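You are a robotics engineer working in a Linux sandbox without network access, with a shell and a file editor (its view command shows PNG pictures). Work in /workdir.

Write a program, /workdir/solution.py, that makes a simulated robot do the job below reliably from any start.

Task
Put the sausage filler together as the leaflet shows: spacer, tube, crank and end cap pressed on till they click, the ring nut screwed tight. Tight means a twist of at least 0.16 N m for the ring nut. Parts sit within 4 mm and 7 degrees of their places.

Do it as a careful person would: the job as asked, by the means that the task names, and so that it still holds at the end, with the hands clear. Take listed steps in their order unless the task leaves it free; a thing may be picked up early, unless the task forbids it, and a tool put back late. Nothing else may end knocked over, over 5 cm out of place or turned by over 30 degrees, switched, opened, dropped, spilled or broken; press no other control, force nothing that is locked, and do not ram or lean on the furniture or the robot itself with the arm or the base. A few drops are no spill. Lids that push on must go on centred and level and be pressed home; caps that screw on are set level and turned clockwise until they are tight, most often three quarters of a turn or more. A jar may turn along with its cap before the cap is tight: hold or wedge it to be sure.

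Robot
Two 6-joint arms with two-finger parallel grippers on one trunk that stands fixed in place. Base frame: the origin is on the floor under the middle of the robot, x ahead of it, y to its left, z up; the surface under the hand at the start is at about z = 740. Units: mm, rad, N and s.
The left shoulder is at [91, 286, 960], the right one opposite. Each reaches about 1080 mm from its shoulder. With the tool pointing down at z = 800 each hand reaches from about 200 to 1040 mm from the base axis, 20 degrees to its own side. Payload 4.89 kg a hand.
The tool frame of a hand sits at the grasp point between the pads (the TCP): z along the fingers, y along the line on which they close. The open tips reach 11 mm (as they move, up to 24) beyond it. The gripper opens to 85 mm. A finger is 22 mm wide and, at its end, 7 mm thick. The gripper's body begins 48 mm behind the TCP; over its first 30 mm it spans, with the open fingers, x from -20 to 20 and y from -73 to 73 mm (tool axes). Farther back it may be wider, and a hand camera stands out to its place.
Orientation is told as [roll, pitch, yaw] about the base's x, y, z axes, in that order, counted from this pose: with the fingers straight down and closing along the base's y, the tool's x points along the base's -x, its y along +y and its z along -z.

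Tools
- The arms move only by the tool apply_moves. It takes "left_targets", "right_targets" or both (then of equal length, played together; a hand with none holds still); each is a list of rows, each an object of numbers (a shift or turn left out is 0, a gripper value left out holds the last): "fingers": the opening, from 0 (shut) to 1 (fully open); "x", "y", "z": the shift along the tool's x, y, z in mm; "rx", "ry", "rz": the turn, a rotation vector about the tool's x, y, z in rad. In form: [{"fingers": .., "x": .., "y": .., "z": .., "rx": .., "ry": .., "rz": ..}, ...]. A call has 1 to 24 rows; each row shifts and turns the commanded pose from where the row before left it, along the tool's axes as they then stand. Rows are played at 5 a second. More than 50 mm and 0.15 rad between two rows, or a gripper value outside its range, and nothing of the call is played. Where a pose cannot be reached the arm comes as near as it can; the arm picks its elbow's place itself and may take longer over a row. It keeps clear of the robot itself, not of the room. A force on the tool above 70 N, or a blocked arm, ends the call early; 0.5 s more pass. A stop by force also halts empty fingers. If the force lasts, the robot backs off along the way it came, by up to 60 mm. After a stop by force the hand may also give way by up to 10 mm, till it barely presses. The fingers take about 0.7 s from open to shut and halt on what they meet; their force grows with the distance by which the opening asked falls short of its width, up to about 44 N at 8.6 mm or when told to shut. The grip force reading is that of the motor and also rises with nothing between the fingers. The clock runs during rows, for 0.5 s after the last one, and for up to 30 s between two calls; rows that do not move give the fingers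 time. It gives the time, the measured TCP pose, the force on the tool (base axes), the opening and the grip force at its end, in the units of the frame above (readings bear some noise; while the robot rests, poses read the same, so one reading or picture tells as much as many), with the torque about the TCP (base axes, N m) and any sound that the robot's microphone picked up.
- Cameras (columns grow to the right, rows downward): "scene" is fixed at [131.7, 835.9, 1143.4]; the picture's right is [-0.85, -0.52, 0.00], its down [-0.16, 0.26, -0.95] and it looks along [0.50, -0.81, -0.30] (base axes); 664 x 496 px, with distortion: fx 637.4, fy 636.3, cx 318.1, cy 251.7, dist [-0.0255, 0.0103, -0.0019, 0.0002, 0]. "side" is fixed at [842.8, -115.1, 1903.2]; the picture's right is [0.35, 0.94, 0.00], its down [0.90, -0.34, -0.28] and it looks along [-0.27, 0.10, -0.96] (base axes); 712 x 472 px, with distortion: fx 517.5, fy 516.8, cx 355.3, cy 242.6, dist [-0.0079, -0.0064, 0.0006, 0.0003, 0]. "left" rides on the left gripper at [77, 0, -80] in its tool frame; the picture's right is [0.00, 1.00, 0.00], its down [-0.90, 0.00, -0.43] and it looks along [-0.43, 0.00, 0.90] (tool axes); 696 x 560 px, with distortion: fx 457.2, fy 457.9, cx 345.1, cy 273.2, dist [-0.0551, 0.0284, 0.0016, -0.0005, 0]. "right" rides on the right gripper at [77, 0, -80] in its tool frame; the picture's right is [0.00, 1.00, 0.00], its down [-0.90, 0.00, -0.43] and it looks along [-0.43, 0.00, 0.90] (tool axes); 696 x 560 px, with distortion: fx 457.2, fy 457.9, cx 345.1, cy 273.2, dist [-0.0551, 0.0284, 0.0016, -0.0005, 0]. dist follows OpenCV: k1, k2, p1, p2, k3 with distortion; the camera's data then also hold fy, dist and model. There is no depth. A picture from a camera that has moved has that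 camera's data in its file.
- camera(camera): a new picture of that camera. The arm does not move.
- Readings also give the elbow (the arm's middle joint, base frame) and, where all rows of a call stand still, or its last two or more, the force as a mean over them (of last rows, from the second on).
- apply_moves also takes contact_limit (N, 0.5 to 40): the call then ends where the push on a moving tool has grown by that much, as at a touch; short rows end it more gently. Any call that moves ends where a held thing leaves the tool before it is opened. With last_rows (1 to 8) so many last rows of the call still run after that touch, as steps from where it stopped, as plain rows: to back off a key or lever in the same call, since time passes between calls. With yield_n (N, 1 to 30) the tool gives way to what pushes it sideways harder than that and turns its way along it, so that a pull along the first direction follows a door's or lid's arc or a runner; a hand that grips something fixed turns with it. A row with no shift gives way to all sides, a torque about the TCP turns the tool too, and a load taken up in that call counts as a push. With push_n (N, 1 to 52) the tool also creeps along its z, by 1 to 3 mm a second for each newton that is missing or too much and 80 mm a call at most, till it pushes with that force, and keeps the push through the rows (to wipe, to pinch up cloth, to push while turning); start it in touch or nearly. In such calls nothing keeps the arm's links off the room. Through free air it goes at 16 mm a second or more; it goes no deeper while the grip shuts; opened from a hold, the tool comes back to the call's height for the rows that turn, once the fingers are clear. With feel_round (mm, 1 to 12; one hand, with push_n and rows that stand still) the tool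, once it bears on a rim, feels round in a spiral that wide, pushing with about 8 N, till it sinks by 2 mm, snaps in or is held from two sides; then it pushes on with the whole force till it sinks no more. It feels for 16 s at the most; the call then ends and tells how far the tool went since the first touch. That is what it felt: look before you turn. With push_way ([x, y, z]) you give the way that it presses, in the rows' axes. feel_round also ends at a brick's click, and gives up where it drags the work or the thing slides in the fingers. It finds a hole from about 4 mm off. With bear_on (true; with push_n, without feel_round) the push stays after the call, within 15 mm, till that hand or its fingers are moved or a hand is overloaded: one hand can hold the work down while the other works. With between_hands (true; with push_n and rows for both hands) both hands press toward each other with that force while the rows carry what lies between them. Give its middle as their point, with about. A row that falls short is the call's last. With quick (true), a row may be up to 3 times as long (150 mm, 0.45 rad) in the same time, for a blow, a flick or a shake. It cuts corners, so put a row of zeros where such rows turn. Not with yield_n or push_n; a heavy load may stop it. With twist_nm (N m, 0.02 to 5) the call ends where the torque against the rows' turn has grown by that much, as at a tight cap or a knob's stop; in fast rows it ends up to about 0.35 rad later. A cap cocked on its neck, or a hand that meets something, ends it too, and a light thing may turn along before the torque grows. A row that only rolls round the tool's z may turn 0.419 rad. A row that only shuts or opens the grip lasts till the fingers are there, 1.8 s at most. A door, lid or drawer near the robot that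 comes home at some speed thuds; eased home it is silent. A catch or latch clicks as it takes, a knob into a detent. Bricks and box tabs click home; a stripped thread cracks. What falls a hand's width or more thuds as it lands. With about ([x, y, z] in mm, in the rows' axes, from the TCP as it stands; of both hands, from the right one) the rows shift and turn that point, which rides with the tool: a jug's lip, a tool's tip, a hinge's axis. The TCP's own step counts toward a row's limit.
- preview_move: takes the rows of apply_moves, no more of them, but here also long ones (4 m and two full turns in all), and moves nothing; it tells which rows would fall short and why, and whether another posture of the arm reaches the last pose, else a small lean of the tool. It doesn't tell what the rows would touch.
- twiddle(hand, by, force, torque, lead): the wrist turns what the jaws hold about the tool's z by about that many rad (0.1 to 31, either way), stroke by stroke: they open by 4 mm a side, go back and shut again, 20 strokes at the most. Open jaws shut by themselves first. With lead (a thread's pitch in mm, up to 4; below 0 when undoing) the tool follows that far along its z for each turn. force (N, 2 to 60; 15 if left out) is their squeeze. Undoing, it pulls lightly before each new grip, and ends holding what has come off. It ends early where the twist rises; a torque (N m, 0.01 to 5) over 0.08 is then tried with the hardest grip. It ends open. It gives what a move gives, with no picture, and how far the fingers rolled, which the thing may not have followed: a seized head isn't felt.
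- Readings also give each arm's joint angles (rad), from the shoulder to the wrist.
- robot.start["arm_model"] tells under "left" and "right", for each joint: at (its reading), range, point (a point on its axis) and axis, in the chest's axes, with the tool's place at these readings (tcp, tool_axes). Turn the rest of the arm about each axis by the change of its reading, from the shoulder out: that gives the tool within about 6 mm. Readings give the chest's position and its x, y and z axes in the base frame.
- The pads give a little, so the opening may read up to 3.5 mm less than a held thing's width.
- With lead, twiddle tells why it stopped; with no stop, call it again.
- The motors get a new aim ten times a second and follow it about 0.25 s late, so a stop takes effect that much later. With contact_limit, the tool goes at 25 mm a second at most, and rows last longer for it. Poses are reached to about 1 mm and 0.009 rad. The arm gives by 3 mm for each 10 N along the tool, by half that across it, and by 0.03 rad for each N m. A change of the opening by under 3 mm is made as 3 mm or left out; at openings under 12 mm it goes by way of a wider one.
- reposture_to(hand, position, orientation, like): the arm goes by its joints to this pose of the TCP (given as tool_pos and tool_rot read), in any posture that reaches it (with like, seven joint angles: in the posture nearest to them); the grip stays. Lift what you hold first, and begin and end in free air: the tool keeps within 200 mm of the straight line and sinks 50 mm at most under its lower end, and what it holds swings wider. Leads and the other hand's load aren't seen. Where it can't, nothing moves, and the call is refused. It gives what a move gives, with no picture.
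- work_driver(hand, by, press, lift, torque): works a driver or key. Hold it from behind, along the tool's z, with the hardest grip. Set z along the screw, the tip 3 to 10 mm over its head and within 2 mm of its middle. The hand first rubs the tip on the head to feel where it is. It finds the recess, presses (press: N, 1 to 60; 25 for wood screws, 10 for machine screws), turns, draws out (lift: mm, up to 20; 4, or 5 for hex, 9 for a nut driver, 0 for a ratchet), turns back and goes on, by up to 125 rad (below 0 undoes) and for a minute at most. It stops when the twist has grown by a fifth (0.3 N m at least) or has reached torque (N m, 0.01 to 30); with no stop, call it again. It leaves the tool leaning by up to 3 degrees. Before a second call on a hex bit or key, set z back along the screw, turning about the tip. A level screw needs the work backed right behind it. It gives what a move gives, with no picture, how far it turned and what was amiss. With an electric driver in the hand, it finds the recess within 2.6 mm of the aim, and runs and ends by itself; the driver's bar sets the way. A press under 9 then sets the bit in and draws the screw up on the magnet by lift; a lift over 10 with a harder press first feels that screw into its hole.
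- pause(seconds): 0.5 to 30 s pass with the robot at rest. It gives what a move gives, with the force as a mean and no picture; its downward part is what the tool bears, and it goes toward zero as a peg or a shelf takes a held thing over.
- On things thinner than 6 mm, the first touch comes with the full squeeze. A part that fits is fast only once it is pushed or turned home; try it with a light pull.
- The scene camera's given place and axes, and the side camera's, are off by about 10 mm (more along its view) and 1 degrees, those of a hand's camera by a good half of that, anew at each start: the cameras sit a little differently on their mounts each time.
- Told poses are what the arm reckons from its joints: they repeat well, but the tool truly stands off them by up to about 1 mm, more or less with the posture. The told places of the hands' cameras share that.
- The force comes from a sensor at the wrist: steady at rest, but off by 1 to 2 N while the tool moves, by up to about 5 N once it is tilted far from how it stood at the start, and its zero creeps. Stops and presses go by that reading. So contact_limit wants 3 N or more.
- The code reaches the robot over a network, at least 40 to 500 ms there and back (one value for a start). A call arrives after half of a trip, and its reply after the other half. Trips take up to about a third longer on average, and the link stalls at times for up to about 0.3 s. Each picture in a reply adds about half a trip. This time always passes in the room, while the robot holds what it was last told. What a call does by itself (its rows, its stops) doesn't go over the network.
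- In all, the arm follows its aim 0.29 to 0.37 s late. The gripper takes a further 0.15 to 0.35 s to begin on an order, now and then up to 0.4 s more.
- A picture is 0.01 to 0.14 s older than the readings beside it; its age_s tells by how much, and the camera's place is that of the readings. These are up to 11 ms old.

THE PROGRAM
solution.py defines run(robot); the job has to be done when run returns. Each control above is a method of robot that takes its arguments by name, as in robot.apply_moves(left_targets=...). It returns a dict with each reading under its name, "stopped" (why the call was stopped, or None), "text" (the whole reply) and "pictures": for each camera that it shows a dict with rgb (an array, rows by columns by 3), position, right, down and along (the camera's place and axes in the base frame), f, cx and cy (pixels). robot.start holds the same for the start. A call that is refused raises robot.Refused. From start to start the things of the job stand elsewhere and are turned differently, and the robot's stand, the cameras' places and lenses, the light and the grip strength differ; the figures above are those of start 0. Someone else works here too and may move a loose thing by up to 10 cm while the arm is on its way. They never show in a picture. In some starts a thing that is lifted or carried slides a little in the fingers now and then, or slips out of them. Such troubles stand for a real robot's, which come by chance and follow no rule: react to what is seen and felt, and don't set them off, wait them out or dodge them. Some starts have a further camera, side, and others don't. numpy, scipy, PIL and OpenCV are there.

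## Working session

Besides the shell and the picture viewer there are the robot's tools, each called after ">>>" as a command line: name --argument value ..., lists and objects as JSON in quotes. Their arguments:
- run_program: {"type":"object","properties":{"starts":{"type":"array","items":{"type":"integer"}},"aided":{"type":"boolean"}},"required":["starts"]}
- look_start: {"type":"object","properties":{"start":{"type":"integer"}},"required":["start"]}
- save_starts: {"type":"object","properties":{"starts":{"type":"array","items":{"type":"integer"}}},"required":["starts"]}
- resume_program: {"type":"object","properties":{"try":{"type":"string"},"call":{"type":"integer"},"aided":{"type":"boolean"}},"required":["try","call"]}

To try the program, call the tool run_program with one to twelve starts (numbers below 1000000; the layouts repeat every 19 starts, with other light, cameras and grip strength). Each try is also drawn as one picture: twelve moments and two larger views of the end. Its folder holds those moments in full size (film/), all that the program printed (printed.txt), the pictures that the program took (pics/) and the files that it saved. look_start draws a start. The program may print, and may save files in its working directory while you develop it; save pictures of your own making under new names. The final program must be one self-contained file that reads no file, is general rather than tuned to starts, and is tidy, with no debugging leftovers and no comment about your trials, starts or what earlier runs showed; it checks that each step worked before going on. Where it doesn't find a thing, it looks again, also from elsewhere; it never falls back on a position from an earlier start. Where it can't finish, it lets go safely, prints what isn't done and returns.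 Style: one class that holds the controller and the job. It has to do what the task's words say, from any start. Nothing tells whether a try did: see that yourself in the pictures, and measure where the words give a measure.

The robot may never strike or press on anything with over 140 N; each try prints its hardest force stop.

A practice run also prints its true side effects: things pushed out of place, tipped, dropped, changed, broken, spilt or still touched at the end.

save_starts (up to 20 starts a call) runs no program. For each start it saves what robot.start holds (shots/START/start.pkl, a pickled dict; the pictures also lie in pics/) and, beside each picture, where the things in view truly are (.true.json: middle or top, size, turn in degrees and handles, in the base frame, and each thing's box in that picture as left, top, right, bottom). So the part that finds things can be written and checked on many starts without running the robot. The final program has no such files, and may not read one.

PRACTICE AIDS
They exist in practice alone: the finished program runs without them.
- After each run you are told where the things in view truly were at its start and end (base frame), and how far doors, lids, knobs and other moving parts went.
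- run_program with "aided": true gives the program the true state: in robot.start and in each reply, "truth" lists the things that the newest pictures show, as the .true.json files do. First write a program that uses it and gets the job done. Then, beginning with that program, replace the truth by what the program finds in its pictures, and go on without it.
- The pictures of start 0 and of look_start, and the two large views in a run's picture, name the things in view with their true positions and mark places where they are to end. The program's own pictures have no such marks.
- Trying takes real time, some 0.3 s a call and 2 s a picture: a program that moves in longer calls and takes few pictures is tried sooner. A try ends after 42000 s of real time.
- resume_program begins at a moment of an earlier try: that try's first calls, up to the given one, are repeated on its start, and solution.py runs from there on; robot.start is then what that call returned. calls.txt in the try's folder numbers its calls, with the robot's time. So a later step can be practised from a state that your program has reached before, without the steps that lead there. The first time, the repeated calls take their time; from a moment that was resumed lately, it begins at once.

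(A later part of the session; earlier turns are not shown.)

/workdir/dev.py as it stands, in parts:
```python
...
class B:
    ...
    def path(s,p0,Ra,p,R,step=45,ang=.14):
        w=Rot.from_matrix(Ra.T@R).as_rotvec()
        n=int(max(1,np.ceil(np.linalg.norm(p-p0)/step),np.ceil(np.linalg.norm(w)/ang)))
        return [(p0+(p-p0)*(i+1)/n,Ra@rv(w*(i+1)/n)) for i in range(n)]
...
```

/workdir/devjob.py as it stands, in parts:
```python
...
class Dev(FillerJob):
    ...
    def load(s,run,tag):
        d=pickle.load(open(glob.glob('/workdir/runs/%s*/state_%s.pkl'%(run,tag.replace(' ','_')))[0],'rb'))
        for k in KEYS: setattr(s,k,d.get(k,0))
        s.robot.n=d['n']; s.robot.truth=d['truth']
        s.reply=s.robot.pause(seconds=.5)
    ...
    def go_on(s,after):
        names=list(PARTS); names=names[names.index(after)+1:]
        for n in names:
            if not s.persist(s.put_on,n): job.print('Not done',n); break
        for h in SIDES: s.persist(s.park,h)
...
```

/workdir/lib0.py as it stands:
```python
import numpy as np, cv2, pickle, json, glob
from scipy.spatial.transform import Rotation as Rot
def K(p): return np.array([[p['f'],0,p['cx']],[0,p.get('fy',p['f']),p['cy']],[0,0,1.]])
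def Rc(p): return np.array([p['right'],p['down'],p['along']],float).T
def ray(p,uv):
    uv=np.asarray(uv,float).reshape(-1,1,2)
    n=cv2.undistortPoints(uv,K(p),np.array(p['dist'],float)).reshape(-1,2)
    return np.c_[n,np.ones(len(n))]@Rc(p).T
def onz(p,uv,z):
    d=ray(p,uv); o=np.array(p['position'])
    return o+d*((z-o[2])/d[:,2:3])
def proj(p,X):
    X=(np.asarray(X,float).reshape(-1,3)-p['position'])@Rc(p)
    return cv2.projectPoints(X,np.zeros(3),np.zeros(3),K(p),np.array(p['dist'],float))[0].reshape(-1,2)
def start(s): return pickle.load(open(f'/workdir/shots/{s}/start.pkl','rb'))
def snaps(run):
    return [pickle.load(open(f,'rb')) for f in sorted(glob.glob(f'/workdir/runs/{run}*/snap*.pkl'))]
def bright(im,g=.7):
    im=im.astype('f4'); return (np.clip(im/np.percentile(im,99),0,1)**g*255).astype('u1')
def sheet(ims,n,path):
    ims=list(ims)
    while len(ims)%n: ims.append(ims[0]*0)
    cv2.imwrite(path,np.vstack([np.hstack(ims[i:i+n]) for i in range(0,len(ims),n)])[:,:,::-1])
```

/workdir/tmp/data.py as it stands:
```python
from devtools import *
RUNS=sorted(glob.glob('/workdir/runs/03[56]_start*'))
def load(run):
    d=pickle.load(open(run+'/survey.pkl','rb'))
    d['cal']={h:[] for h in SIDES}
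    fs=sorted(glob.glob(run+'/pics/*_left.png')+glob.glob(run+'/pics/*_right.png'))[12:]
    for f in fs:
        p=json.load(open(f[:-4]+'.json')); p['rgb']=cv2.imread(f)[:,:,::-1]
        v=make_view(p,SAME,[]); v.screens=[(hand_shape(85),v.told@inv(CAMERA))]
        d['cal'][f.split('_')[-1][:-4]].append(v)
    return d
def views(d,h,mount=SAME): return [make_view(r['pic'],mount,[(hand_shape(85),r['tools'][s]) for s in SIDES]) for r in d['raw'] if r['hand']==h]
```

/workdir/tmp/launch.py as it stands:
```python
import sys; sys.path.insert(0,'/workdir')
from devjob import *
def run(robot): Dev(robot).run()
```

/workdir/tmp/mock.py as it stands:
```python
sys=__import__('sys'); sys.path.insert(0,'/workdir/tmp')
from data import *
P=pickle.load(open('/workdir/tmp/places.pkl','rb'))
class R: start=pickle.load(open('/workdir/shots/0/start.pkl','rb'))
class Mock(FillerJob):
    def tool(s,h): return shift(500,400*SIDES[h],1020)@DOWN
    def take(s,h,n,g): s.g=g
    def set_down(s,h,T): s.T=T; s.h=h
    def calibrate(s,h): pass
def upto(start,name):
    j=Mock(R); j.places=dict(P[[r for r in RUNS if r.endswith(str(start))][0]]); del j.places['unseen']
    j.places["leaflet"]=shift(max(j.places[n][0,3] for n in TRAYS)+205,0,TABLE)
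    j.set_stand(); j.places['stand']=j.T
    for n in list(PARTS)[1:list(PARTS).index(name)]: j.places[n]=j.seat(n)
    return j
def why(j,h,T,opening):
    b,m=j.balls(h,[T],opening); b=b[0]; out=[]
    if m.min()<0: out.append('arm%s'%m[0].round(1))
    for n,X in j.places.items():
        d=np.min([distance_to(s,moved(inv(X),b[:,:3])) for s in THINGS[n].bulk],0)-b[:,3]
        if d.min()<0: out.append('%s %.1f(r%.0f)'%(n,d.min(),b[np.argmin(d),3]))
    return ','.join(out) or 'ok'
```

```bash
cd /workdir && cat devjob.py && cat brief.py && cat exp_chaos.py && cat tmp/t6.py tmp/t7.py; ls runs | tail -30
```

```text
"""Dev harness round job.py: logging, truth, debug overlays, state for resume."""
import sys, os, pickle, time, glob
sys.path.insert(0,'/workdir')
import job
from job import *
from lib0 import bright
import builtins
_print=builtins.print
QUIET=os.path.basename(os.getcwd())!='workdir'
def print(*a,**k):
    if QUIET:
        with open('log.txt','a') as f: _print(*a,file=f)
    else: _print(*a,**k)
np.set_printoptions(precision=2,suppress=True,linewidth=170)
NAMES={'filler stand':'stand','filler barrel':'barrel','feed auger':'auger','feed hopper':'hopper','meat pusher':'pusher','star spacer':'spacer','sausage tube':'tube','hand crank':'crank'}
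class Wrap:
    def __init__(s,r):
        s.r=r; s.start=r.start; s.Refused=r.Refused; s.n=0; s.truth={}; s.note(r.start); s.loud=False; s.npic=0
    def note(s,r):
        for t in r.get('truth') or []: s.truth[NAMES.get(t['name'],t['name'])]=t
    def __getattr__(s,k):
        def f(**a):
            r=getattr(s.r,k)(**a); s.n+=1; s.note(r)
            if k=='camera': s.npic+=1
            extra={q:v for q,v in r.items() if not q.startswith(('left','right','chest')) and q not in('t','text','pictures','truth','stopped','taken') and not q.startswith(('stopped','stops so','a touch'))}
            odd=[l for l in r['text'].split('\n') if not l.startswith(('left','right','chest','t:','stopped in row','stops so','heard','a touch'))]
            if odd and k!='camera': extra['TEXT']=odd
            if k!='camera' and (s.loud or r['stopped'] or extra or 'last_rows' in a):
                for h in SIDES:
                    if h+'_targets' in a or a.get('hand')==h:
                        print('  #%d t%.1f'%(s.n,r['t']),h[0],len(a.get(h+'_targets',())),{q:v for q,v in a.items() if 'targets' not in q and q!='push_way'} or '',r[h+'_tool_pos'],'F',r.get(h+'_mean force',r[h+'_wrist_force']),'T',r[h+'_torque'],'w',r[h+'_gripper_width'],(r['stopped'] or '').split('; the commanded')[0].replace('the force on the tool changed by as much as was asked','CONTACT'),extra or '')
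            return r
        return f
def overlay(v,items,size=420,pad=14):
    uv=[project(v,moved(T,edges(s,T,v,scr,1.5)[0])) for s,T,scr in items]; a=np.vstack(uv)
    if not len(a): return cv2.resize(bright(v.image)[::-1,::-1],(size,size))
    c=(a.max(0)+a.min(0))/2; r=(a.max(0)-a.min(0)).max()/2+pad
    k=size/2/r; A=np.array([[-k,0,size/2+k*c[0]],[0,-k,size/2+k*c[1]]])
    im=cv2.warpAffine(bright(v.image),A,(size,size),flags=cv2.INTER_CUBIC)
    for p in uv[0]@A[:,:2].T+A[:,2]: cv2.circle(im,tuple(np.round(p*16).astype(int)),10,(0,255,255),-1,cv2.LINE_AA,4)
    return im
_fit=job.fit; NF=[0]
def name_of(thing): return next((n for n,p in THINGS.items() if p is thing),'filler')
def logged_fit(thing,guess,views,pivot,spread,screens=(),**k):
    t0=time.time(); f=_fit(thing,guess,views,pivot,spread,screens,**k); T,share=f.pose,f.share; n=name_of(thing)
    d=untwist(inv(pivot)@T@inv(guess)@pivot); NF[0]+=1
    print('  fit%03d'%NF[0],n,'share %.2f'%share,'d',d[:3],np.degrees(d[3:]),'mid',moved(T,thing.middle),'swell %.3f'%(np.linalg.norm(f.swollen[:3,0])-1),'%.1fs'%(time.time()-t0))
    if os.path.basename(os.getcwd())!='workdir':
        im=overlay(views[-1],[(thing,T,screens)])
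        if len(views)>1: im[-150:,:150]=overlay(views[0],[(thing,T,screens)],150)
        cv2.putText(im,'%d %s %.2f'%(NF[0],n,share),(4,16),0,.55,(255,255,0),2)
        cv2.imwrite('fit%03d.jpg'%NF[0],im[:,:,::-1])
    return f
job.fit=logged_fit
def true_pose(n,t):
    c=np.array(t['centre'],float); yaw=t['yaw']
    if n=='barrel': return shift(c[0],c[1],t['foot_top_z'][1]-69.5)@turn(EZ,yaw)
    if n=='auger': return shift(*c)@turn(EZ,yaw-90)@LYING@shift(z=-64)
    if n=='lock pin': return shift(*c)@turn(EZ,yaw+90)@LYING@shift(z=-33)
    T=shift(c[0],c[1],t['foot_top_z'][0])@turn(EZ,yaw)
    return T@shift(-36) if n=='crank' else T
KEYS=('mounts','zero','places','loads','fitted','astray','clicked','catches','surveys','bias','aims')
LOGGED=('survey','find','calibrate','take','release','set_down','find_tumbled','lay_anew','fetch','offer','slide','touch','shove','squeeze','press_crank','press_cap','hold_auger','screw','regrip','confirm','set_stand','put_on','park')
class Dev(FillerJob):
    def __init__(s,robot):
        w=Wrap(robot)
        if not {'left','right'}<=set(w.start.get('pictures') or {}):
            w.start={**pickle.load(open('/workdir/shots/0/start.pkl','rb')),**{k:v for k,v in w.start.items() if k!='pictures'}}
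        super().__init__(w); s.stop_after=None; s.spots=[]
    def save(s,tag):
        d={k:getattr(s,k) for k in KEYS}; d['n']=s.robot.n; d['truth']=s.robot.truth; d['reply']={k:v for k,v in s.reply.items() if k!='pictures'}
        pickle.dump(d,open('state_%s.pkl'%tag.replace(' ','_'),'wb')); print('== saved',tag,'call',s.robot.n,'t',s.reply['t'])
    def load(s,run,tag):
        d=pickle.load(open(glob.glob('/workdir/runs/%s*/state_%s.pkl'%(run,tag.replace(' ','_')))[0],'rb'))
        for k in KEYS: setattr(s,k,d.get(k,0))
        s.robot.n=d['n']; s.robot.truth=d['truth']
        s.reply=s.robot.pause(seconds=.5)
    def look(s,hand):
        v=super().look(hand); v.rec=dict(n=s.robot.n,hand=hand,tools={h:s.tool(h) for h in SIDES},widths={h:s.width(h) for h in SIDES},mount=s.mounts[hand]); return v
    def spot(s,name,views,corners,rests):
        t0=time.time(); loud=len(rests)<4
        if not loud: job.fit=_fit
        try: r=super().spot(name,views,corners,rests)
        finally: job.fit=logged_fit
        if not loud:
            s.spots.append(dict(name=name,recs=[v.rec for v in views],corners=corners,places=dict(s.places),fitted=list(s.fitted),truth=s.robot.truth.get(name),best=r[0].pose))
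            pickle.dump(s.spots,open('spots.pkl','wb'))
            print('  spot%d'%(len(s.spots)-1),name,' '.join('%.2f(%.0f,%.0f,%.0f t%.0f)'%(f.share,*moved(f.pose,THINGS[name].middle),angle(f.pose[:3,2],EZ)) for f in r[:5]),'%.0fs'%(time.time()-t0))
        return r
    def tell(s,*names):
        for n in names:
            t=s.robot.truth.get(n)
            if t: print('  truth',n,t['centre'],'yaw',t['yaw'],'tilt',t['tilt'],t['foot_top_z'])
    def persist(s,step,*a):
        tag=a[0] if a and step.__name__=='put_on' else step.__name__
        ok=super().persist(step,*a)
        if tag!='park': s.save(tag)
        if tag==s.stop_after: raise Done
        return ok
    def go_on(s,after):
        names=list(PARTS); names=names[names.index(after)+1:]
        for n in names:
            if not s.persist(s.put_on,n): job.print('Not done',n); break
        for h in SIDES: s.persist(s.park,h)
class Done(Exception): pass
def _logged(name):
    f=getattr(FillerJob,name)
    def g(s,*a,**k):
        if name!='park': print('#%d t%.0f'%(s.robot.n,s.reply['t']),name.upper(),*[x for x in a if isinstance(x,(str,int,float))])
        r=f(s,*a,**k)
        if name=='find' and a[0] in s.places: print('  found',a[0],moved(s.places[a[0]],THINGS[a[0]].middle),'z',s.places[a[0]][:3,2]); s.tell(a[0])
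        if name=='take': print('  width',s.width(a[0]))
        if name in('slide','shove'): print('  gap %.1f'%s.gap(a[0]))
        if name in('touch','hold_auger'): print('  went %.1f'%r)
        return r
    g.__name__=name
    return g
for _n in LOGGED: setattr(Dev,_n,_logged(_n))
def both(*a):
    _print(*a)
    if QUIET: print('!!',*a)
job.print=both if not os.path.exists("/workdir/HUSH") else (lambda *a: print("!!",*a))
"""Short account of a run's log: troubles, finds against truth, results."""
import sys,glob,re
for pat in sys.argv[1:]:
  for f in sorted(glob.glob('/workdir/runs/%s*/log.txt'%pat)):
    out=[]; L=open(f).read().split('\n'); on=False; ns=0; last=''
    for i,l in enumerate(L):
        if 'saved take_stock' in l: on=True
        if l.startswith('!!'): out.append(l[3:].replace('Trouble: ','').replace('the ',''))
        elif l.startswith('  spot'): ns+=1; last=l
        elif on and l.startswith('  found'):
            t=L[i+1] if L[i+1].startswith('  truth') else ''
            m=re.search(r'spot(\d+) .*? (0\.\d+\(.*?\))',last); tt=re.search(r'(\[.*?\]).*tilt (\d+)',t)
            out.append('<%dx #%s %s%s>'%(ns,m[1],m[2],' true %s t%s'%(tt[1].replace('.0','').replace(' ',''),tt[2]) if tt else '') if m and ns else '<found>'); ns=0
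        elif 'LAY_ANEW' in l: out.append('lay')
        elif l.startswith(('GOT','FAILED')): out.append(l.split(' [')[0]+'\n  '); ns=0
        elif "'pop" in l: out.append('POP@'+l.split()[0])
    s=[]
    for o in out:
        if s and s[-1][0]==o: s[-1][1]+=1
        else: s.append([o,1])
    print(f.split('/')[-2],' '.join(o+(' x%d'%n if n>1 else '') for o,n in s))
import sys; sys.path.insert(0,'/workdir')
from devjob import *
class D(Dev):
    def seat(s,name): return s.places['stand']@ON_STAND@PARTS[name].seat
    def again(s,name):
        h=PARTS[name].hand; s.park(OTHER[h])
        if h not in s.loads: s.fetch(name)
        if name not in s.dropped:
            s.dropped.add(name); R=s.aims[h][:3,:3]
            s.move(h,[shift(*rng.uniform((-30,-30,5),(30,30,50)))@s.aims[h]@turn(rng.normal(size=3),rng.uniform(0,25))])
            del s.loads[h]; s.astray.add(name)
            s.play({h:[np.r_[(R.T@(rng.uniform(-15,5),-10*SIDES[h],20)),0,0,0]]*4},min(85,s.width(h)+25))
            raise Trouble('DROP '+name)
        s.move(h,[shift(z=40)@s.aims[h]]); s.sight_load(h,[s.look(h)]); s.tell(name)
        print('GOT',name,untwist(s.loads[h].pose@s.loads[h].grip.tool)*(1,1,1,57,57,57))
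        s.put_back()
def run(robot):
    global rng
    rng=np.random.default_rng(int(os.getcwd().split('start')[-1]))
    j=D(robot); j.dropped=set()
    j.persist(j.take_stock); j.persist(j.set_stand)
    for n in ['ring nut','spacer','tube','lock pin','auger','end cap','thrust collar','crank','pusher','hopper','barrel']:
        if not j.persist(j.again,n): print('FAILED',n); j.astray.clear(); j.persist(j.put_back)
sys=__import__('sys'); sys.path.insert(0,'/workdir/tmp')
from data import *
import devjob; job.fit=devjob._fit
M=pickle.load(open('tmp/mounts.pkl','rb'))
class R: start=pickle.load(open('/workdir/shots/0/start.pkl','rb'))
def one(run):
    d=load(run); t=d['truth']; t0=time.time(); j=FillerJob(R); line=run[-2:]
    log=[]; f0=j.fit_on_table
    def f(name,*a): r=f0(name,*a); log.append((name,r.share,moved(r.pose,THINGS[name].middle))); return r
    j.fit_on_table=f
    V={h:views(d,h) for h in SIDES}
    def go(n):
        nonlocal line
        h=THINGS[n].hand or 'left'; log.clear()
        for v in V[h]: v.eye=v.told@j.mounts[h]
        T=j.find_laid_out(n,h,V[h])
        sh=sorted(log,key=lambda l:-l[1]); wrong=[l[1] for l in sh if length(l[2]-sh[0][2])>8]
        e=length(sh[0][2][:2]-t[n]['centre'][:2]) if n in t else -1
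        line+=' %s%s%d%s/%.0f'%(n.split()[0][:3],'!' if T is None else ':',100*sh[0][1],'(%d)'%(100*wrong[0]) if wrong else '',e)
        if T is not None:
            j.places[n]=T
            if n in PARTS and n not in CRADLED and abs(angle(T[:3,2],EZ)-t[n]['tilt'])>1: line+='[t%.0f~%d]'%(angle(T[:3,2],EZ),t[n]['tilt'])
    for n in (*TRAYS,'stand'): go(n)
    j.mounts=M[run]; j.places['stand']=true_pose('stand',t['stand'])
    for n in (*TRAYS,*CRADLED,"hopper","spacer","ring nut","thrust collar","end cap","pusher","tube","crank"): go(n)
    return run,j.places,line+' %.0fs'%(time.time()-t0)
import multiprocessing as mp
cv2.setNumThreads(1); out={}
for run,p,line in mp.Pool(2).imap(one,RUNS): print(line); out[run]=p
pickle.dump(out,open('tmp/places.pkl','wb'))
sys=__import__('sys'); sys.path.insert(0,'/workdir/tmp')
from mock import *
class M2(Mock):
    def take(s,h,n,g): s.g=g; s.n=n; s.line+=' [%s %s w%.0f c%.0f]'%(h[0],n[:3],g.width,s.grip_strains(h,n,s.places[n],[g])[0]) if s.loud else ''
    def set_down(s,h,T): s.places[s.n]=T; s.line+='->t%.0f'%angle(T[:3,2],EZ)
    def park(s,h): pass
def one(run):
    j=M2(R); j.places=dict(P[run]); del j.places['unseen']; j.line=run[-2:]; t0=time.time(); j.loud=True
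    j.places["leaflet"]=shift(max(j.places[n][0,3] for n in TRAYS)+205,0,TABLE)
    j.set_stand()
    for n in list(PARTS)[1:]:
        p=PARTS[n]; c=j.fetch_strains(n,j.places[n]).min(); j.loud=c>3
        try: j.fetch(n)
        except Trouble as t: j.line+=' NONE '+n
        j.places[n]=j.seat(n); j.fitted.append(n)
    return j.line+' %.0fs'%(time.time()-t0)
import multiprocessing as mp
for line in mp.Pool(2).imap(one,RUNS): print(line)
045_start39
045_start40
045_start41
045_start42
045_start43
045_start44
046_start47
046_start48
046_start49
046_start50
046_start51
046_start52
047_start53
047_start54
048_start48
048_start49
048_start60
048_start63
049_start59
049_start64
049_start66
049_start69
049_start70
049_start71
049_start72
049_start73
049_start74
049_start75
049_start82
050_start70
```

```bash
cd /workdir && (time ./py tmp/t6.py) 2>&1 | tail -25
```

```text
19 gre:67/9 ora:65/8 sta:58/8 gre:76/1 ora:69/2 loc:50/2 aug:64/1 bar:79/1 hop:74/1 spa:83/2 rin:79/2 thr:84/1 end:76/1 pus:66/1 tub:80/1 cra:74(50)/1 17s
20 gre:75/2 ora:57/12 sta:72/1 gre:74/2 ora:65/3 loc:64/1 aug:67/2 bar:84/0 hop:82/1 spa:84/1 rin:79/1 thr:86/1 end:81/1 pus:76/1 tub:90/1 cra:80/0 16s
21 gre:80/5 ora:65/7 sta:66/4 gre:79/1 ora:66/2 loc:65/1 aug:70/1 bar:82/1 hop:85/1 spa:85/1 rin:83/1 thr:86/1 end:79/1 pus:79/1 tub:86/1 cra:73(51)/2 17s
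22 gre:79/4 ora:50(47)/10 sta:74/5 gre:81/1 ora:65(53)/1 loc:68/1 aug:73/2 bar:75/1 hop:82/1 spa:87/1 rin:81/0 thr:81/1 end:73/0 pus:71/1 tub:83(60)/1 cra:78/1 18s
23 gre:77/5 ora:65/7 sta:62/8 gre:75/2 ora:64/1 loc:66/1 aug:68/0 bar:80/2 hop:79/1 spa:87/0 rin:83/0 thr:82/2 end:79/1 pus:72/2 tub:85/1 cra:83/2 16s
24 gre:78/2 ora:67/5 sta:79/3 gre:81/1 ora:74/1 loc:65/1 aug:71/1 bar:78/0 hop:78/1 spa:86/0 rin:82/1 thr:83/1 end:74/1 pus:73/1 tub:86/0 cra:74/1 16s
25 gre:79/6 ora:64(43)/4 sta:70/5 gre:78/2 ora:61/3 loc:64/1 aug:64/3 bar:69/1 hop:71/2 spa:81/3 rin:79/3 thr:74/1 end:68/1 pus:69/1 tub:81/3 cra:63/3 16s
26 gre:73/3 ora:76/13 sta:69/3 gre:74/2 ora:77/2 loc:66/0 aug:61/2 bar:83/1 hop:83/1 spa:77/1 rin:82/1 thr:85/2 end:84/2 pus:79/2 tub:81(38)/1 cra:77(64)/2 17s
27 gre:83/3 ora:62/8 sta:66/4 gre:84/2 ora:70/1 loc:69/2 aug:70/3 bar:79/1 hop:84/1 spa:86/2 rin:83/2 thr:84/2 end:77/1 pus:73(57)/1 tub:89/2 cra:85(55)/2 17s
28 gre:80/5 ora:61(53)/8 sta:58/5 gre:83/1 ora:63/1 loc:68/1 aug:74/1 bar:80/0 hop:80/0 spa:86/1 rin:82/1 thr:81/0 end:81/1 pus:75/1 tub:84/1 cra:73/1 17s
29 gre:67/9 ora:66/7 sta:64/8 gre:73/0 ora:72/2 loc:59/1 aug:56/1 bar:76/1 hop:76/1 spa:75/2[t0~4] rin:75/1 thr:83/1 end:77/1 pus:74/1 tub:75/1 cra:69(39)/3 17s
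30 gre:73/7 ora:65/6 sta:66/5 gre:77/1 ora:67/1 loc:67/0 aug:71/1 bar:78/1 hop:80/1 spa:81/0 rin:79/1 thr:79/2 end:78/1 pus:70/1 tub:80/1 cra:82(60)/2 18s
31 gre:75/5 ora:59/2 sta:67/7 gre:81/1 ora:69/1 loc:63/1 aug:68/2 bar:78/1 hop:75/1 spa:83/1 rin:83/1 thr:81/1 end:78/0 pus:66/1 tub:87/2 cra:66(48)/2 17s
32 gre:77/4 ora:64/2 sta:65/3 gre:77/1 ora:69/2 loc:51/1 aug:70/1 bar:80/1 hop:81/1 spa:86/1 rin:83/1 thr:85/0 end:81/0 pus:77/1 tub:88/1 cra:73(63)/0 17s
33 gre:70/6 ora:70/8 sta:57/7 gre:71/1 ora:71/3 loc:62/1 aug:60/1 bar:76/2 hop:73/1 spa:83/1 rin:81/1 thr:82/1 end:75/1 pus:79/1 tub:80(33)/0 cra:83(44)/2 18s
34 gre:75/4 ora:68/3 sta:68/2 gre:78/1 ora:69/1 loc:65/1 aug:70/1 bar:79/1 hop:80/1 spa:84/1 rin:80/0 thr:81/1 end:73/1 pus:66/1 tub:86/1 cra:69(51)/2 17s
35 gre:78/3 ora:62/6 sta:67/3 gre:83/2 ora:63/2 loc:66/1 aug:69/1 bar:74/1 hop:71/0 spa:86/1 rin:84/1 thr:80/1 end:72/0 pus:68/1 tub:85/1 cra:66/4 17s
36 gre:81/6 ora:76/4 sta:75/5 gre:83/2 ora:74/1 loc:66/1 aug:72/1 bar:78/0 hop:72/1 spa:88/2 rin:82/2 thr:79/1 end:73/1 pus:68/1 tub:83/2 cra:74(50)/1 17s
37 gre:68/10 ora:60/7 sta:61/8 gre:72/0 ora:64/2 loc:62/1 aug:64/1 bar:73/2 hop:72/3 spa:79/1 rin:70/2 thr:76/2 end:77/2 pus:72/2 tub:75/1 cra:75(60)/2 16s

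real	2m51.912s
user	5m27.401s
sys	0m1.562s
```

```bash
cd /workdir && (time ./py tmp/t7.py) 2>&1 | tail -25; cp tmp/launch.py solution.py
```

```text
19 [l sta w40 c0]->t0 [r cra w21 c1]->t0 [r cra w24 c0] 8s
20 [l sta w40 c0]->t0 [r cra w21 c0]->t0 [r cra w24 c1] 9s
21 [l sta w40 c1]->t0 [r cra w21 c3]->t0 [r cra w24 c1] 8s
22 [l sta w40 c0]->t0 [r cra w21 c0]->t0 [r cra w24 c0] 10s
23 [r sta w40 c0]->t0 1s
24 [r sta w40 c0]->t0 [r cra w21 c0]->t0 [r cra w24 c1] 9s
25 [r sta w40 c1]->t0 [r cra w21 c0]->t0 [r cra w24 c0] 10s
26 [l sta w40 c1]->t0 [r cra w21 c0]->t0 [r cra w24 c0] 8s
27 [r sta w40 c0]->t0 1s
28 [l sta w40 c0]->t0 [r cra w21 c1]->t0 [r cra w24 c1] 8s
29 [l sta w40 c0]->t0 [r cra w8 c0]->t86 [r cra w21 c0]->t0 [r cra w24 c0] 11s
30 [l sta w40 c0]->t0 [r thr w26 c3] [r cra w8 c0]->t86 [r cra w21 c0]->t0 [r cra w24 c1] 15s
31 [r sta w40 c0]->t0 [r cra w21 c1]->t0 [r cra w24 c0] 9s
32 [l sta w40 c0]->t0 [r cra w8 c0]->t86 [r cra w21 c0]->t0 [r cra w24 c1] 14s
33 [r sta w40 c1]->t0 1s
34 [l sta w40 c0]->t0 [r cra w21 c1]->t0 [r cra w24 c0] 8s
35 [r sta w40 c0]->t0 [r cra w21 c1]->t0 [r cra w24 c0] 9s
36 [r sta w40 c2]->t0 [r cra w21 c3]->t0 [r cra w24 c1] 6s
37 [r sta w40 c1]->t0 [l tub w26 c5] [r cra w21 c1]->t0 [r cra w24 c1] 8s

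real	1m19.257s
user	2m31.807s
sys	0m0.116s
```

```bash
cd /workdir && cat > solution.py <<'EOF'
import sys; sys.path.insert(0,'/workdir')
from devjob import *
def run(robot):
    j=Dev(robot); j.load('049_start70','crank'); j.robot.loud=True
    j.go_on('crank')
EOF
grep -n "saved crank" runs/049_start70/log.txt runs/048_start48/log.txt runs/048_start60/log.txt
```

```text
runs/049_start70/log.txt:396:== saved crank call 446 t 1109.2
runs/048_start48/log.txt:361:== saved crank call 394 t 880.5
runs/048_start60/log.txt:352:== saved crank call 386 t 849.9
```

>>> resume_program --try "049_start70" --call 465 --aided true

```text
start 70: the program ran to its end; ended at 1234 s after 40 calls; force stops 0; side effects: none; picture: runs/051_start70/film.png
truly, at the start (base frame, mm): filler stand middle [550.0, -39.0, 790.0], turned -100.0 degrees; filler barrel middle [747.0, -249.0, 807.0], turned -89.0 degrees; lock pin middle [541.0, 282.0, 763.0], turned -92.0 degrees; feed auger middle [740.0, 326.0, 767.0], turned -2.0 degrees; thrust collar middle [580.0, -392.0, 749.0], turned -93.0 degrees; feed hopper middle [736.0, -470.0, 764.0], turned 179.0 degrees; meat pusher middle [587.0, -485.0, 785.0], turned 98.0 degrees; star spacer middle [635.0, 373.0, 752.0], turned 0.0 degrees; sausage tube middle [661.0, 307.0, 761.0], turned 74.0 degrees; ring nut middle [546.0, 366.0, 759.0], turned 134.0 degrees; hand crank middle [658.0, -224.0, 756.0], turned 96.0 degrees; end cap middle [602.0, -268.0, 753.0], turned -52.0 degrees; orange tray middle [657.0, -305.0, 755.0], turned -90.0 degrees; green tray middle [636.0, 339.0, 754.0], turned -92.0 degrees
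truly, at the end (base frame, mm): filler stand middle [662.0, -2.0, 790.0], turned -90.0 degrees; filler barrel middle [662.0, -6.0, 875.0], turned 79.0 degrees; lock pin middle [654.0, -2.0, 823.0], turned -91.0 degrees; feed auger middle [662.0, -19.0, 867.0], turned 0.0 degrees; thrust collar middle [663.0, -55.0, 866.0], turned 0.0 degrees; feed hopper middle [736.0, -470.0, 764.0], turned 179.0 degrees; meat pusher middle [587.0, -485.0, 785.0], turned 98.0 degrees; sausage tube middle [662.0, 79.0, 868.0], turned 0.0 degrees; ring nut middle [662.0, 41.0, 868.0], turned 0.0 degrees; hand crank middle [662.0, -91.0, 831.0], turned -180.0 degrees; end cap middle [663.0, -85.0, 867.0], turned -179.0 degrees; green tray middle [636.0, 339.0, 754.0], turned -92.0 degrees; orange tray middle [657.0, -305.0, 755.0], turned -90.0 degrees
Trouble: the end cap is not where it was.
Trouble: there is no way to take the end cap.
Trouble: there is no way to take the end cap.
Trouble: there is no way to take the end cap.
Trouble: there is no way to take the end cap.
Trouble: there is no way to take the end cap.
Not done end cap
```

>>> resume_program --try "049_start70" --call 446 --aided true

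```text
start 70: the program ran to its end; ended at 1284 s after 82 calls; force stops 0; side effects: none; picture: runs/052_start70/film.png
truly, at the start (base frame, mm): filler stand middle [550.0, -39.0, 790.0], turned -100.0 degrees; filler barrel middle [747.0, -249.0, 807.0], turned -89.0 degrees; lock pin middle [541.0, 282.0, 763.0], turned -92.0 degrees; feed auger middle [740.0, 326.0, 767.0], turned -2.0 degrees; thrust collar middle [580.0, -392.0, 749.0], turned -93.0 degrees; feed hopper middle [736.0, -470.0, 764.0], turned 179.0 degrees; meat pusher middle [587.0, -485.0, 785.0], turned 98.0 degrees; star spacer middle [635.0, 373.0, 752.0], turned 0.0 degrees; sausage tube middle [661.0, 307.0, 761.0], turned 74.0 degrees; ring nut middle [546.0, 366.0, 759.0], turned 134.0 degrees; hand crank middle [658.0, -224.0, 756.0], turned 96.0 degrees; end cap middle [602.0, -268.0, 753.0], turned -52.0 degrees; orange tray middle [657.0, -305.0, 755.0], turned -90.0 degrees; green tray middle [636.0, 339.0, 754.0], turned -92.0 degrees
truly, at the end (base frame, mm): filler stand middle [662.0, -2.0, 790.0], turned -90.0 degrees; filler barrel middle [662.0, -7.0, 875.0], turned -88.0 degrees; lock pin middle [654.0, -3.0, 823.0], turned -90.0 degrees; feed auger middle [663.0, -22.0, 867.0], turned 0.0 degrees; thrust collar middle [663.0, -57.0, 866.0], turned 0.0 degrees; feed hopper middle [663.0, -11.0, 944.0], turned -160.0 degrees; meat pusher middle [663.0, -11.0, 943.0], turned 149.0 degrees; star spacer middle [662.0, 40.0, 868.0], turned -180.0 degrees; sausage tube middle [662.0, 78.0, 868.0], turned 0.0 degrees; ring nut middle [662.0, 40.0, 868.0], turned 0.0 degrees; hand crank middle [663.0, -93.0, 831.0], turned 179.0 degrees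; end cap middle [663.0, -86.0, 867.0], turned -180.0 degrees; green tray middle [636.0, 339.0, 754.0], turned -92.0 degrees; orange tray middle [657.0, -305.0, 755.0], turned -90.0 degrees
```

```bash
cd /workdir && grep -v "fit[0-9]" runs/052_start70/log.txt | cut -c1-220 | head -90
```

```text
#447 t1110 PUT_ON end cap
  #448 t1114.1 l 14  [499.8, 400.2, 1020.3] F [0.1, 0.2, 0.1] T [-0.03, 0.0, 0.02] w 0.0  
#448 t1114 FETCH end cap
#448 t1114 TAKE right end cap
  #449 t1118.3 r 12  [598.2, -258.6, 836.0] F [0.7, 0.2, 0.7] T [-0.01, 0.14, 0.01] w 85.3  
  #451 t1121.4 r 9  [617.0, -308.6, 809.1] F [-2.8, -0.8, -1.1] T [0.15, -0.2, -0.32] w 85.3  
  #453 t1123.3 r 4  [614.6, -301.8, 800.4] F [-2.41, -1.08, -1.16] T [0.15, -0.21, -0.31] w 36.4  
  #454 t1125.9 r 9 {'contact_limit': 7} [605.3, -276.2, 772.0] F [-2.6, -1.3, -0.6] T [0.16, -0.21, -0.32] w 36.4  
  #455 t1127.5 r 1  [605.3, -276.2, 772.1] F [-2.42, -1.37, -0.54] T [0.19, -0.21, -0.3] w 21.6  
  #456 t1129.0 r 4  [604.9, -275.9, 817.4] F [-2.5, -1.4, -1.3] T [0.22, -0.17, -0.33] w 21.6  
  width 21.6
#456 t1129 OFFER end cap
  #457 t1131.3 r 6  [592.6, -236.5, 845.9] F [-1.3, -1.1, -0.2] T [0.12, -0.13, -0.12] w 21.6  
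  #458 t1136.9 r 24  [705.1, -116.9, 928.5] F [-2.2, -0.3, -0.6] T [-0.01, -0.17, -0.18] w 21.6  
  #460 t1139.8 r 9  [648.6, -143.9, 922.3] F [-1.6, -1.2, -2.0] T [0.32, -0.15, -0.15] w 21.6  
  #462 t1142.2 r 3  [659.8, -132.4, 875.0] F [-2.1, -2.3, -2.1] T [0.43, -0.23, -0.15] w 21.6  
  #463 t1143.8 r 4  [660.1, -118.3, 874.5] F [-1.42, -2.0, -2.22] T [0.43, -0.15, -0.08] w 21.6  
#463 t1144 SLIDE end cap
  #464 t1146.6 r 10 {'contact_limit': 6} [660.2, -104.6, 875.4] F [-1.6, -3.0, -2.8] T [0.44, -0.2, -0.15] w 21.6 stopped in row 10 (right hand): CONTACT 
  gap 0.6
#464 t1147 RELEASE right
  #465 t1148.0 r 1  [660.2, -104.6, 875.4] F [-1.7, -2.17, -2.64] T [0.43, -0.2, -0.14] w 36.4  
  #466 t1149.3 r 3  [652.3, -137.0, 905.9] F [-1.6, -2.4, -2.3] T [0.47, -0.17, -0.13] w 36.4  
#466 t1149 PRESS_CAP
  #467 t1153.6 r 16  [500.1, -399.9, 1022.0] F [0.5, -0.1, 0.1] T [0.03, 0.11, 0.0] w 36.4  
  #468 t1158.4 l 20  [662.4, -68.9, 937.0] F [-0.3, 1.0, -0.2] T [-0.12, -0.05, 0.04] w 0.0  
#468 t1158 HOLD_AUGER 46.5 12.7 13
  #469 t1159.4 l 1  [662.8, -68.8, 936.8] F [0.04, 0.81, -0.35] T [-0.1, -0.01, 0.04] w 0.0  
  #470 t1161.1 l 5  [662.7, -68.9, 910.7] F [0.04, 0.96, 0.07] T [-0.14, -0.04, 0.07] w 0.0  
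  #471 t1163.6 l 12 {'contact_limit': 6} [662.9, -69.9, 903.0] F [-0.3, 1.3, 1.7] T [-0.1, -0.01, 0.04] w 0.0 stopped in row 9 (left hand): CONTACT 
  #472 t1165.0 l 3 {'push_n': 50, 'bear_on': True} [662.7, -72.8, 898.7] F [-1.92, -3.74, 17.04] T [-0.39, 0.07, 0.05] w 0.0  
  went 2.4
#472 t1165 TOUCH right end cap 0
  #473 t1170.3 r 18  [636.9, -165.3, 890.4] F [-1.8, -2.6, -3.4] T [0.55, -0.34, 0.02] w 36.4  
  #474 t1171.8 r 1  [637.1, -165.6, 890.0] F [-1.84, -2.7, -3.41] T [0.6, -0.35, 0.06] w 0.0  
  #475 t1172.8 r 1  [656.1, -135.7, 870.0] F [-0.8, -2.9, -3.2] T [0.54, -0.26, 0.13] w 0.0  
  #476 t1174.4 r 4  [656.0, -127.4, 869.3] F [-1.03, -2.75, -3.4] T [0.59, -0.31, 0.11] w 0.0  
  #477 t1176.2 r 7 {'contact_limit': 6} [655.8, -123.0, 870.0] F [-1.1, -3.2, -3.2] T [0.51, -0.29, 0.06] w 0.0 stopped in row 6 (right hand): CONTACT 
  went -1.4
  #478 t1178.9 r 10  [656.0, -126.1, 869.6] F [-1.51, -2.5, -3.45] T [0.56, -0.33, 0.02] w 0.0  
  #479 t1182.2 r 12 {'contact_limit': 16, 'last_rows': 3} [656.2, -141.9, 869.6] F [-1.5, -2.1, -3.8] T [0.54, -0.34, -0.01] w 0.0  
  #480 t1184.9 r 10  [655.6, -126.7, 870.2] F [-1.01, -2.6, -3.47] T [0.58, -0.33, 0.08] w 0.0  
  #481 t1188.8 r 14 {'contact_limit': 24, 'last_rows': 3} [655.5, -140.3, 870.6] F [-1.5, -2.4, -3.4] T [0.54, -0.33, 0.04] w 0.0  {'heard': 'snap'}
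  #482 t1190.5 r 5  [655.7, -210.5, 869.5] F [-0.8, -2.7, -3.5] T [0.57, -0.29, 0.12] w 0.0  
  #483 t1192.5 l 6  [662.5, -73.4, 898.4] F [0.0, -1.84, 22.91] T [-0.27, 0.0, 0.04] w 0.0  
  #484 t1194.4 l 6  [662.6, -73.3, 898.8] F [-0.17, -0.51, 11.79] T [-0.23, 0.01, 0.05] w 0.0  
  #485 t1196.4 l 6  [662.9, -73.3, 899.3] F [-0.22, 0.34, 5.85] T [-0.17, -0.03, 0.02] w 0.0  
  #486 t1198.3 l 6  [662.5, -73.4, 899.6] F [0.21, 1.57, 2.17] T [-0.16, -0.11, 0.03] w 0.0  
  #487 t1199.9 l 4  [662.2, -73.8, 958.6] F [-0.5, 1.1, -0.7] T [-0.15, -0.09, 0.02] w 0.0  
== saved end cap call 487 t 1199.9
#487 t1200 PUT_ON hopper
  #488 t1203.7 l 14  [499.4, 399.5, 1021.1] F [-0.2, 0.3, -0.1] T [-0.04, -0.04, 0.02] w 0.0  
#488 t1204 FETCH hopper
#488 t1204 TAKE right hopper
  #489 t1210.4 r 24  [715.6, -527.0, 820.2] F [-1.7, -2.0, -2.1] T [0.41, -0.21, -0.1] w 85.3  
  #491 t1213.6 r 9  [686.9, -483.5, 850.1] F [0.6, 0.2, 0.7] T [-0.02, 0.11, 0.0] w 85.3  
  #493 t1215.6 r 4  [687.5, -483.4, 840.3] F [0.32, 0.3, 0.46] T [-0.07, 0.1, 0.01] w 23.7  
  #494 t1218.1 r 9 {'contact_limit': 7} [687.4, -483.2, 799.2] F [-0.3, 0.4, 0.7] T [-0.06, 0.0, 0.01] w 23.7  
  #495 t1219.7 r 1  [687.5, -483.3, 799.4] F [0.02, 0.27, 1.17] T [-0.1, 0.01, 0.0] w 3.9  
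  #496 t1221.2 r 4  [687.0, -483.4, 844.3] F [0.2, 0.0, -0.6] T [-0.01, 0.11, 0.01] w 3.9  
  width 3.9
#496 t1221 OFFER hopper
  #497 t1224.9 r 12  [622.7, -52.5, 995.0] F [-0.4, -2.2, -3.8] T [0.39, -0.16, 0.13] w 3.9  
  #499 t1227.8 r 9  [663.3, -10.6, 1019.1] F [-0.1, 0.3, -0.8] T [-0.06, 0.06, 0.01] w 3.9  
  #501 t1230.4 r 4  [622.7, -39.9, 1015.4] F [0.2, -0.3, -0.1] T [0.03, 0.1, 0.0] w 3.9  
  #502 t1231.9 r 4  [623.0, -39.7, 1001.1] F [0.26, 0.51, -0.42] T [-0.06, 0.12, 0.01] w 3.9  
#502 t1232 SLIDE hopper
  #503 t1235.5 r 14 {'contact_limit': 6} [622.7, -39.6, 979.3] F [0.4, 0.0, 0.8] T [-0.02, 0.1, 0.01] w 3.9 stopped in row 14 (right hand): CONTACT 
  gap 1.2
#503 t1236 RELEASE right
  #504 t1237.0 r 1  [622.7, -39.6, 979.3] F [0.34, 0.19, 0.79] T [0.0, 0.11, 0.0] w 23.9  
  #505 t1238.4 r 3  [622.7, -39.6, 1024.6] F [0.5, -0.3, 0.6] T [0.03, 0.12, -0.01] w 23.9  
#505 t1238 CONFIRM hopper
  #506 t1241.8 r 9  [662.5, -10.7, 1025.2] F [-0.2, 0.0, 1.1] T [0.0, -0.01, 0.01] w 85.3  
== saved hopper call 507 t 1241.8
#507 t1242 PUT_ON pusher
#507 t1242 FETCH pusher
#507 t1242 TAKE right pusher
  #508 t1246.3 r 15  [565.3, -539.0, 843.5] F [-1.1, -1.7, -2.1] T [0.39, -0.14, -0.07] w 85.3  
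  #510 t1249.3 r 9  [584.9, -485.6, 887.1] F [0.3, 0.1, 0.1] T [0.0, 0.07, -0.01] w 85.3  
  #512 t1251.2 r 4  [585.9, -484.4, 876.5] F [0.51, 0.19, 0.38] T [-0.01, 0.14, 0.0] w 48.4  
  #513 t1253.8 r 9 {'contact_limit': 7} [585.9, -484.5, 837.1] F [0.2, 0.6, 0.5] T [-0.07, 0.08, 0.01] w 48.4  
  #514 t1255.3 r 1  [585.9, -484.5, 837.3] F [0.35, 0.59, 0.63] T [-0.1, 0.13, 0.02] w 27.6  
  #515 t1257.1 r 4  [585.9, -484.5, 882.3] F [-0.2, 0.3, -0.5] T [-0.02, 0.01, -0.01] w 27.6  
  width 27.6
#515 t1257 OFFER pusher
  #516 t1260.6 r 12  [594.0, -138.0, 1010.3] F [-1.6, -2.4, -2.9] T [0.47, -0.2, -0.07] w 27.6  
  #518 t1263.5 r 9  [626.5, -24.7, 1086.1] F [0.2, -0.4, -0.1] T [0.04, 0.08, -0.01] w 27.6  
  #520 t1266.0 r 4  [664.1, -10.6, 1056.8] F [0.1, 0.2, 0.0] T [-0.01, 0.05, 0.0] w 27.6  
  #521 t1267.7 r 5  [663.8, -10.7, 1041.9] F [0.78, 0.46, 0.14] T [-0.06, 0.08, 0.01] w 27.6  
```

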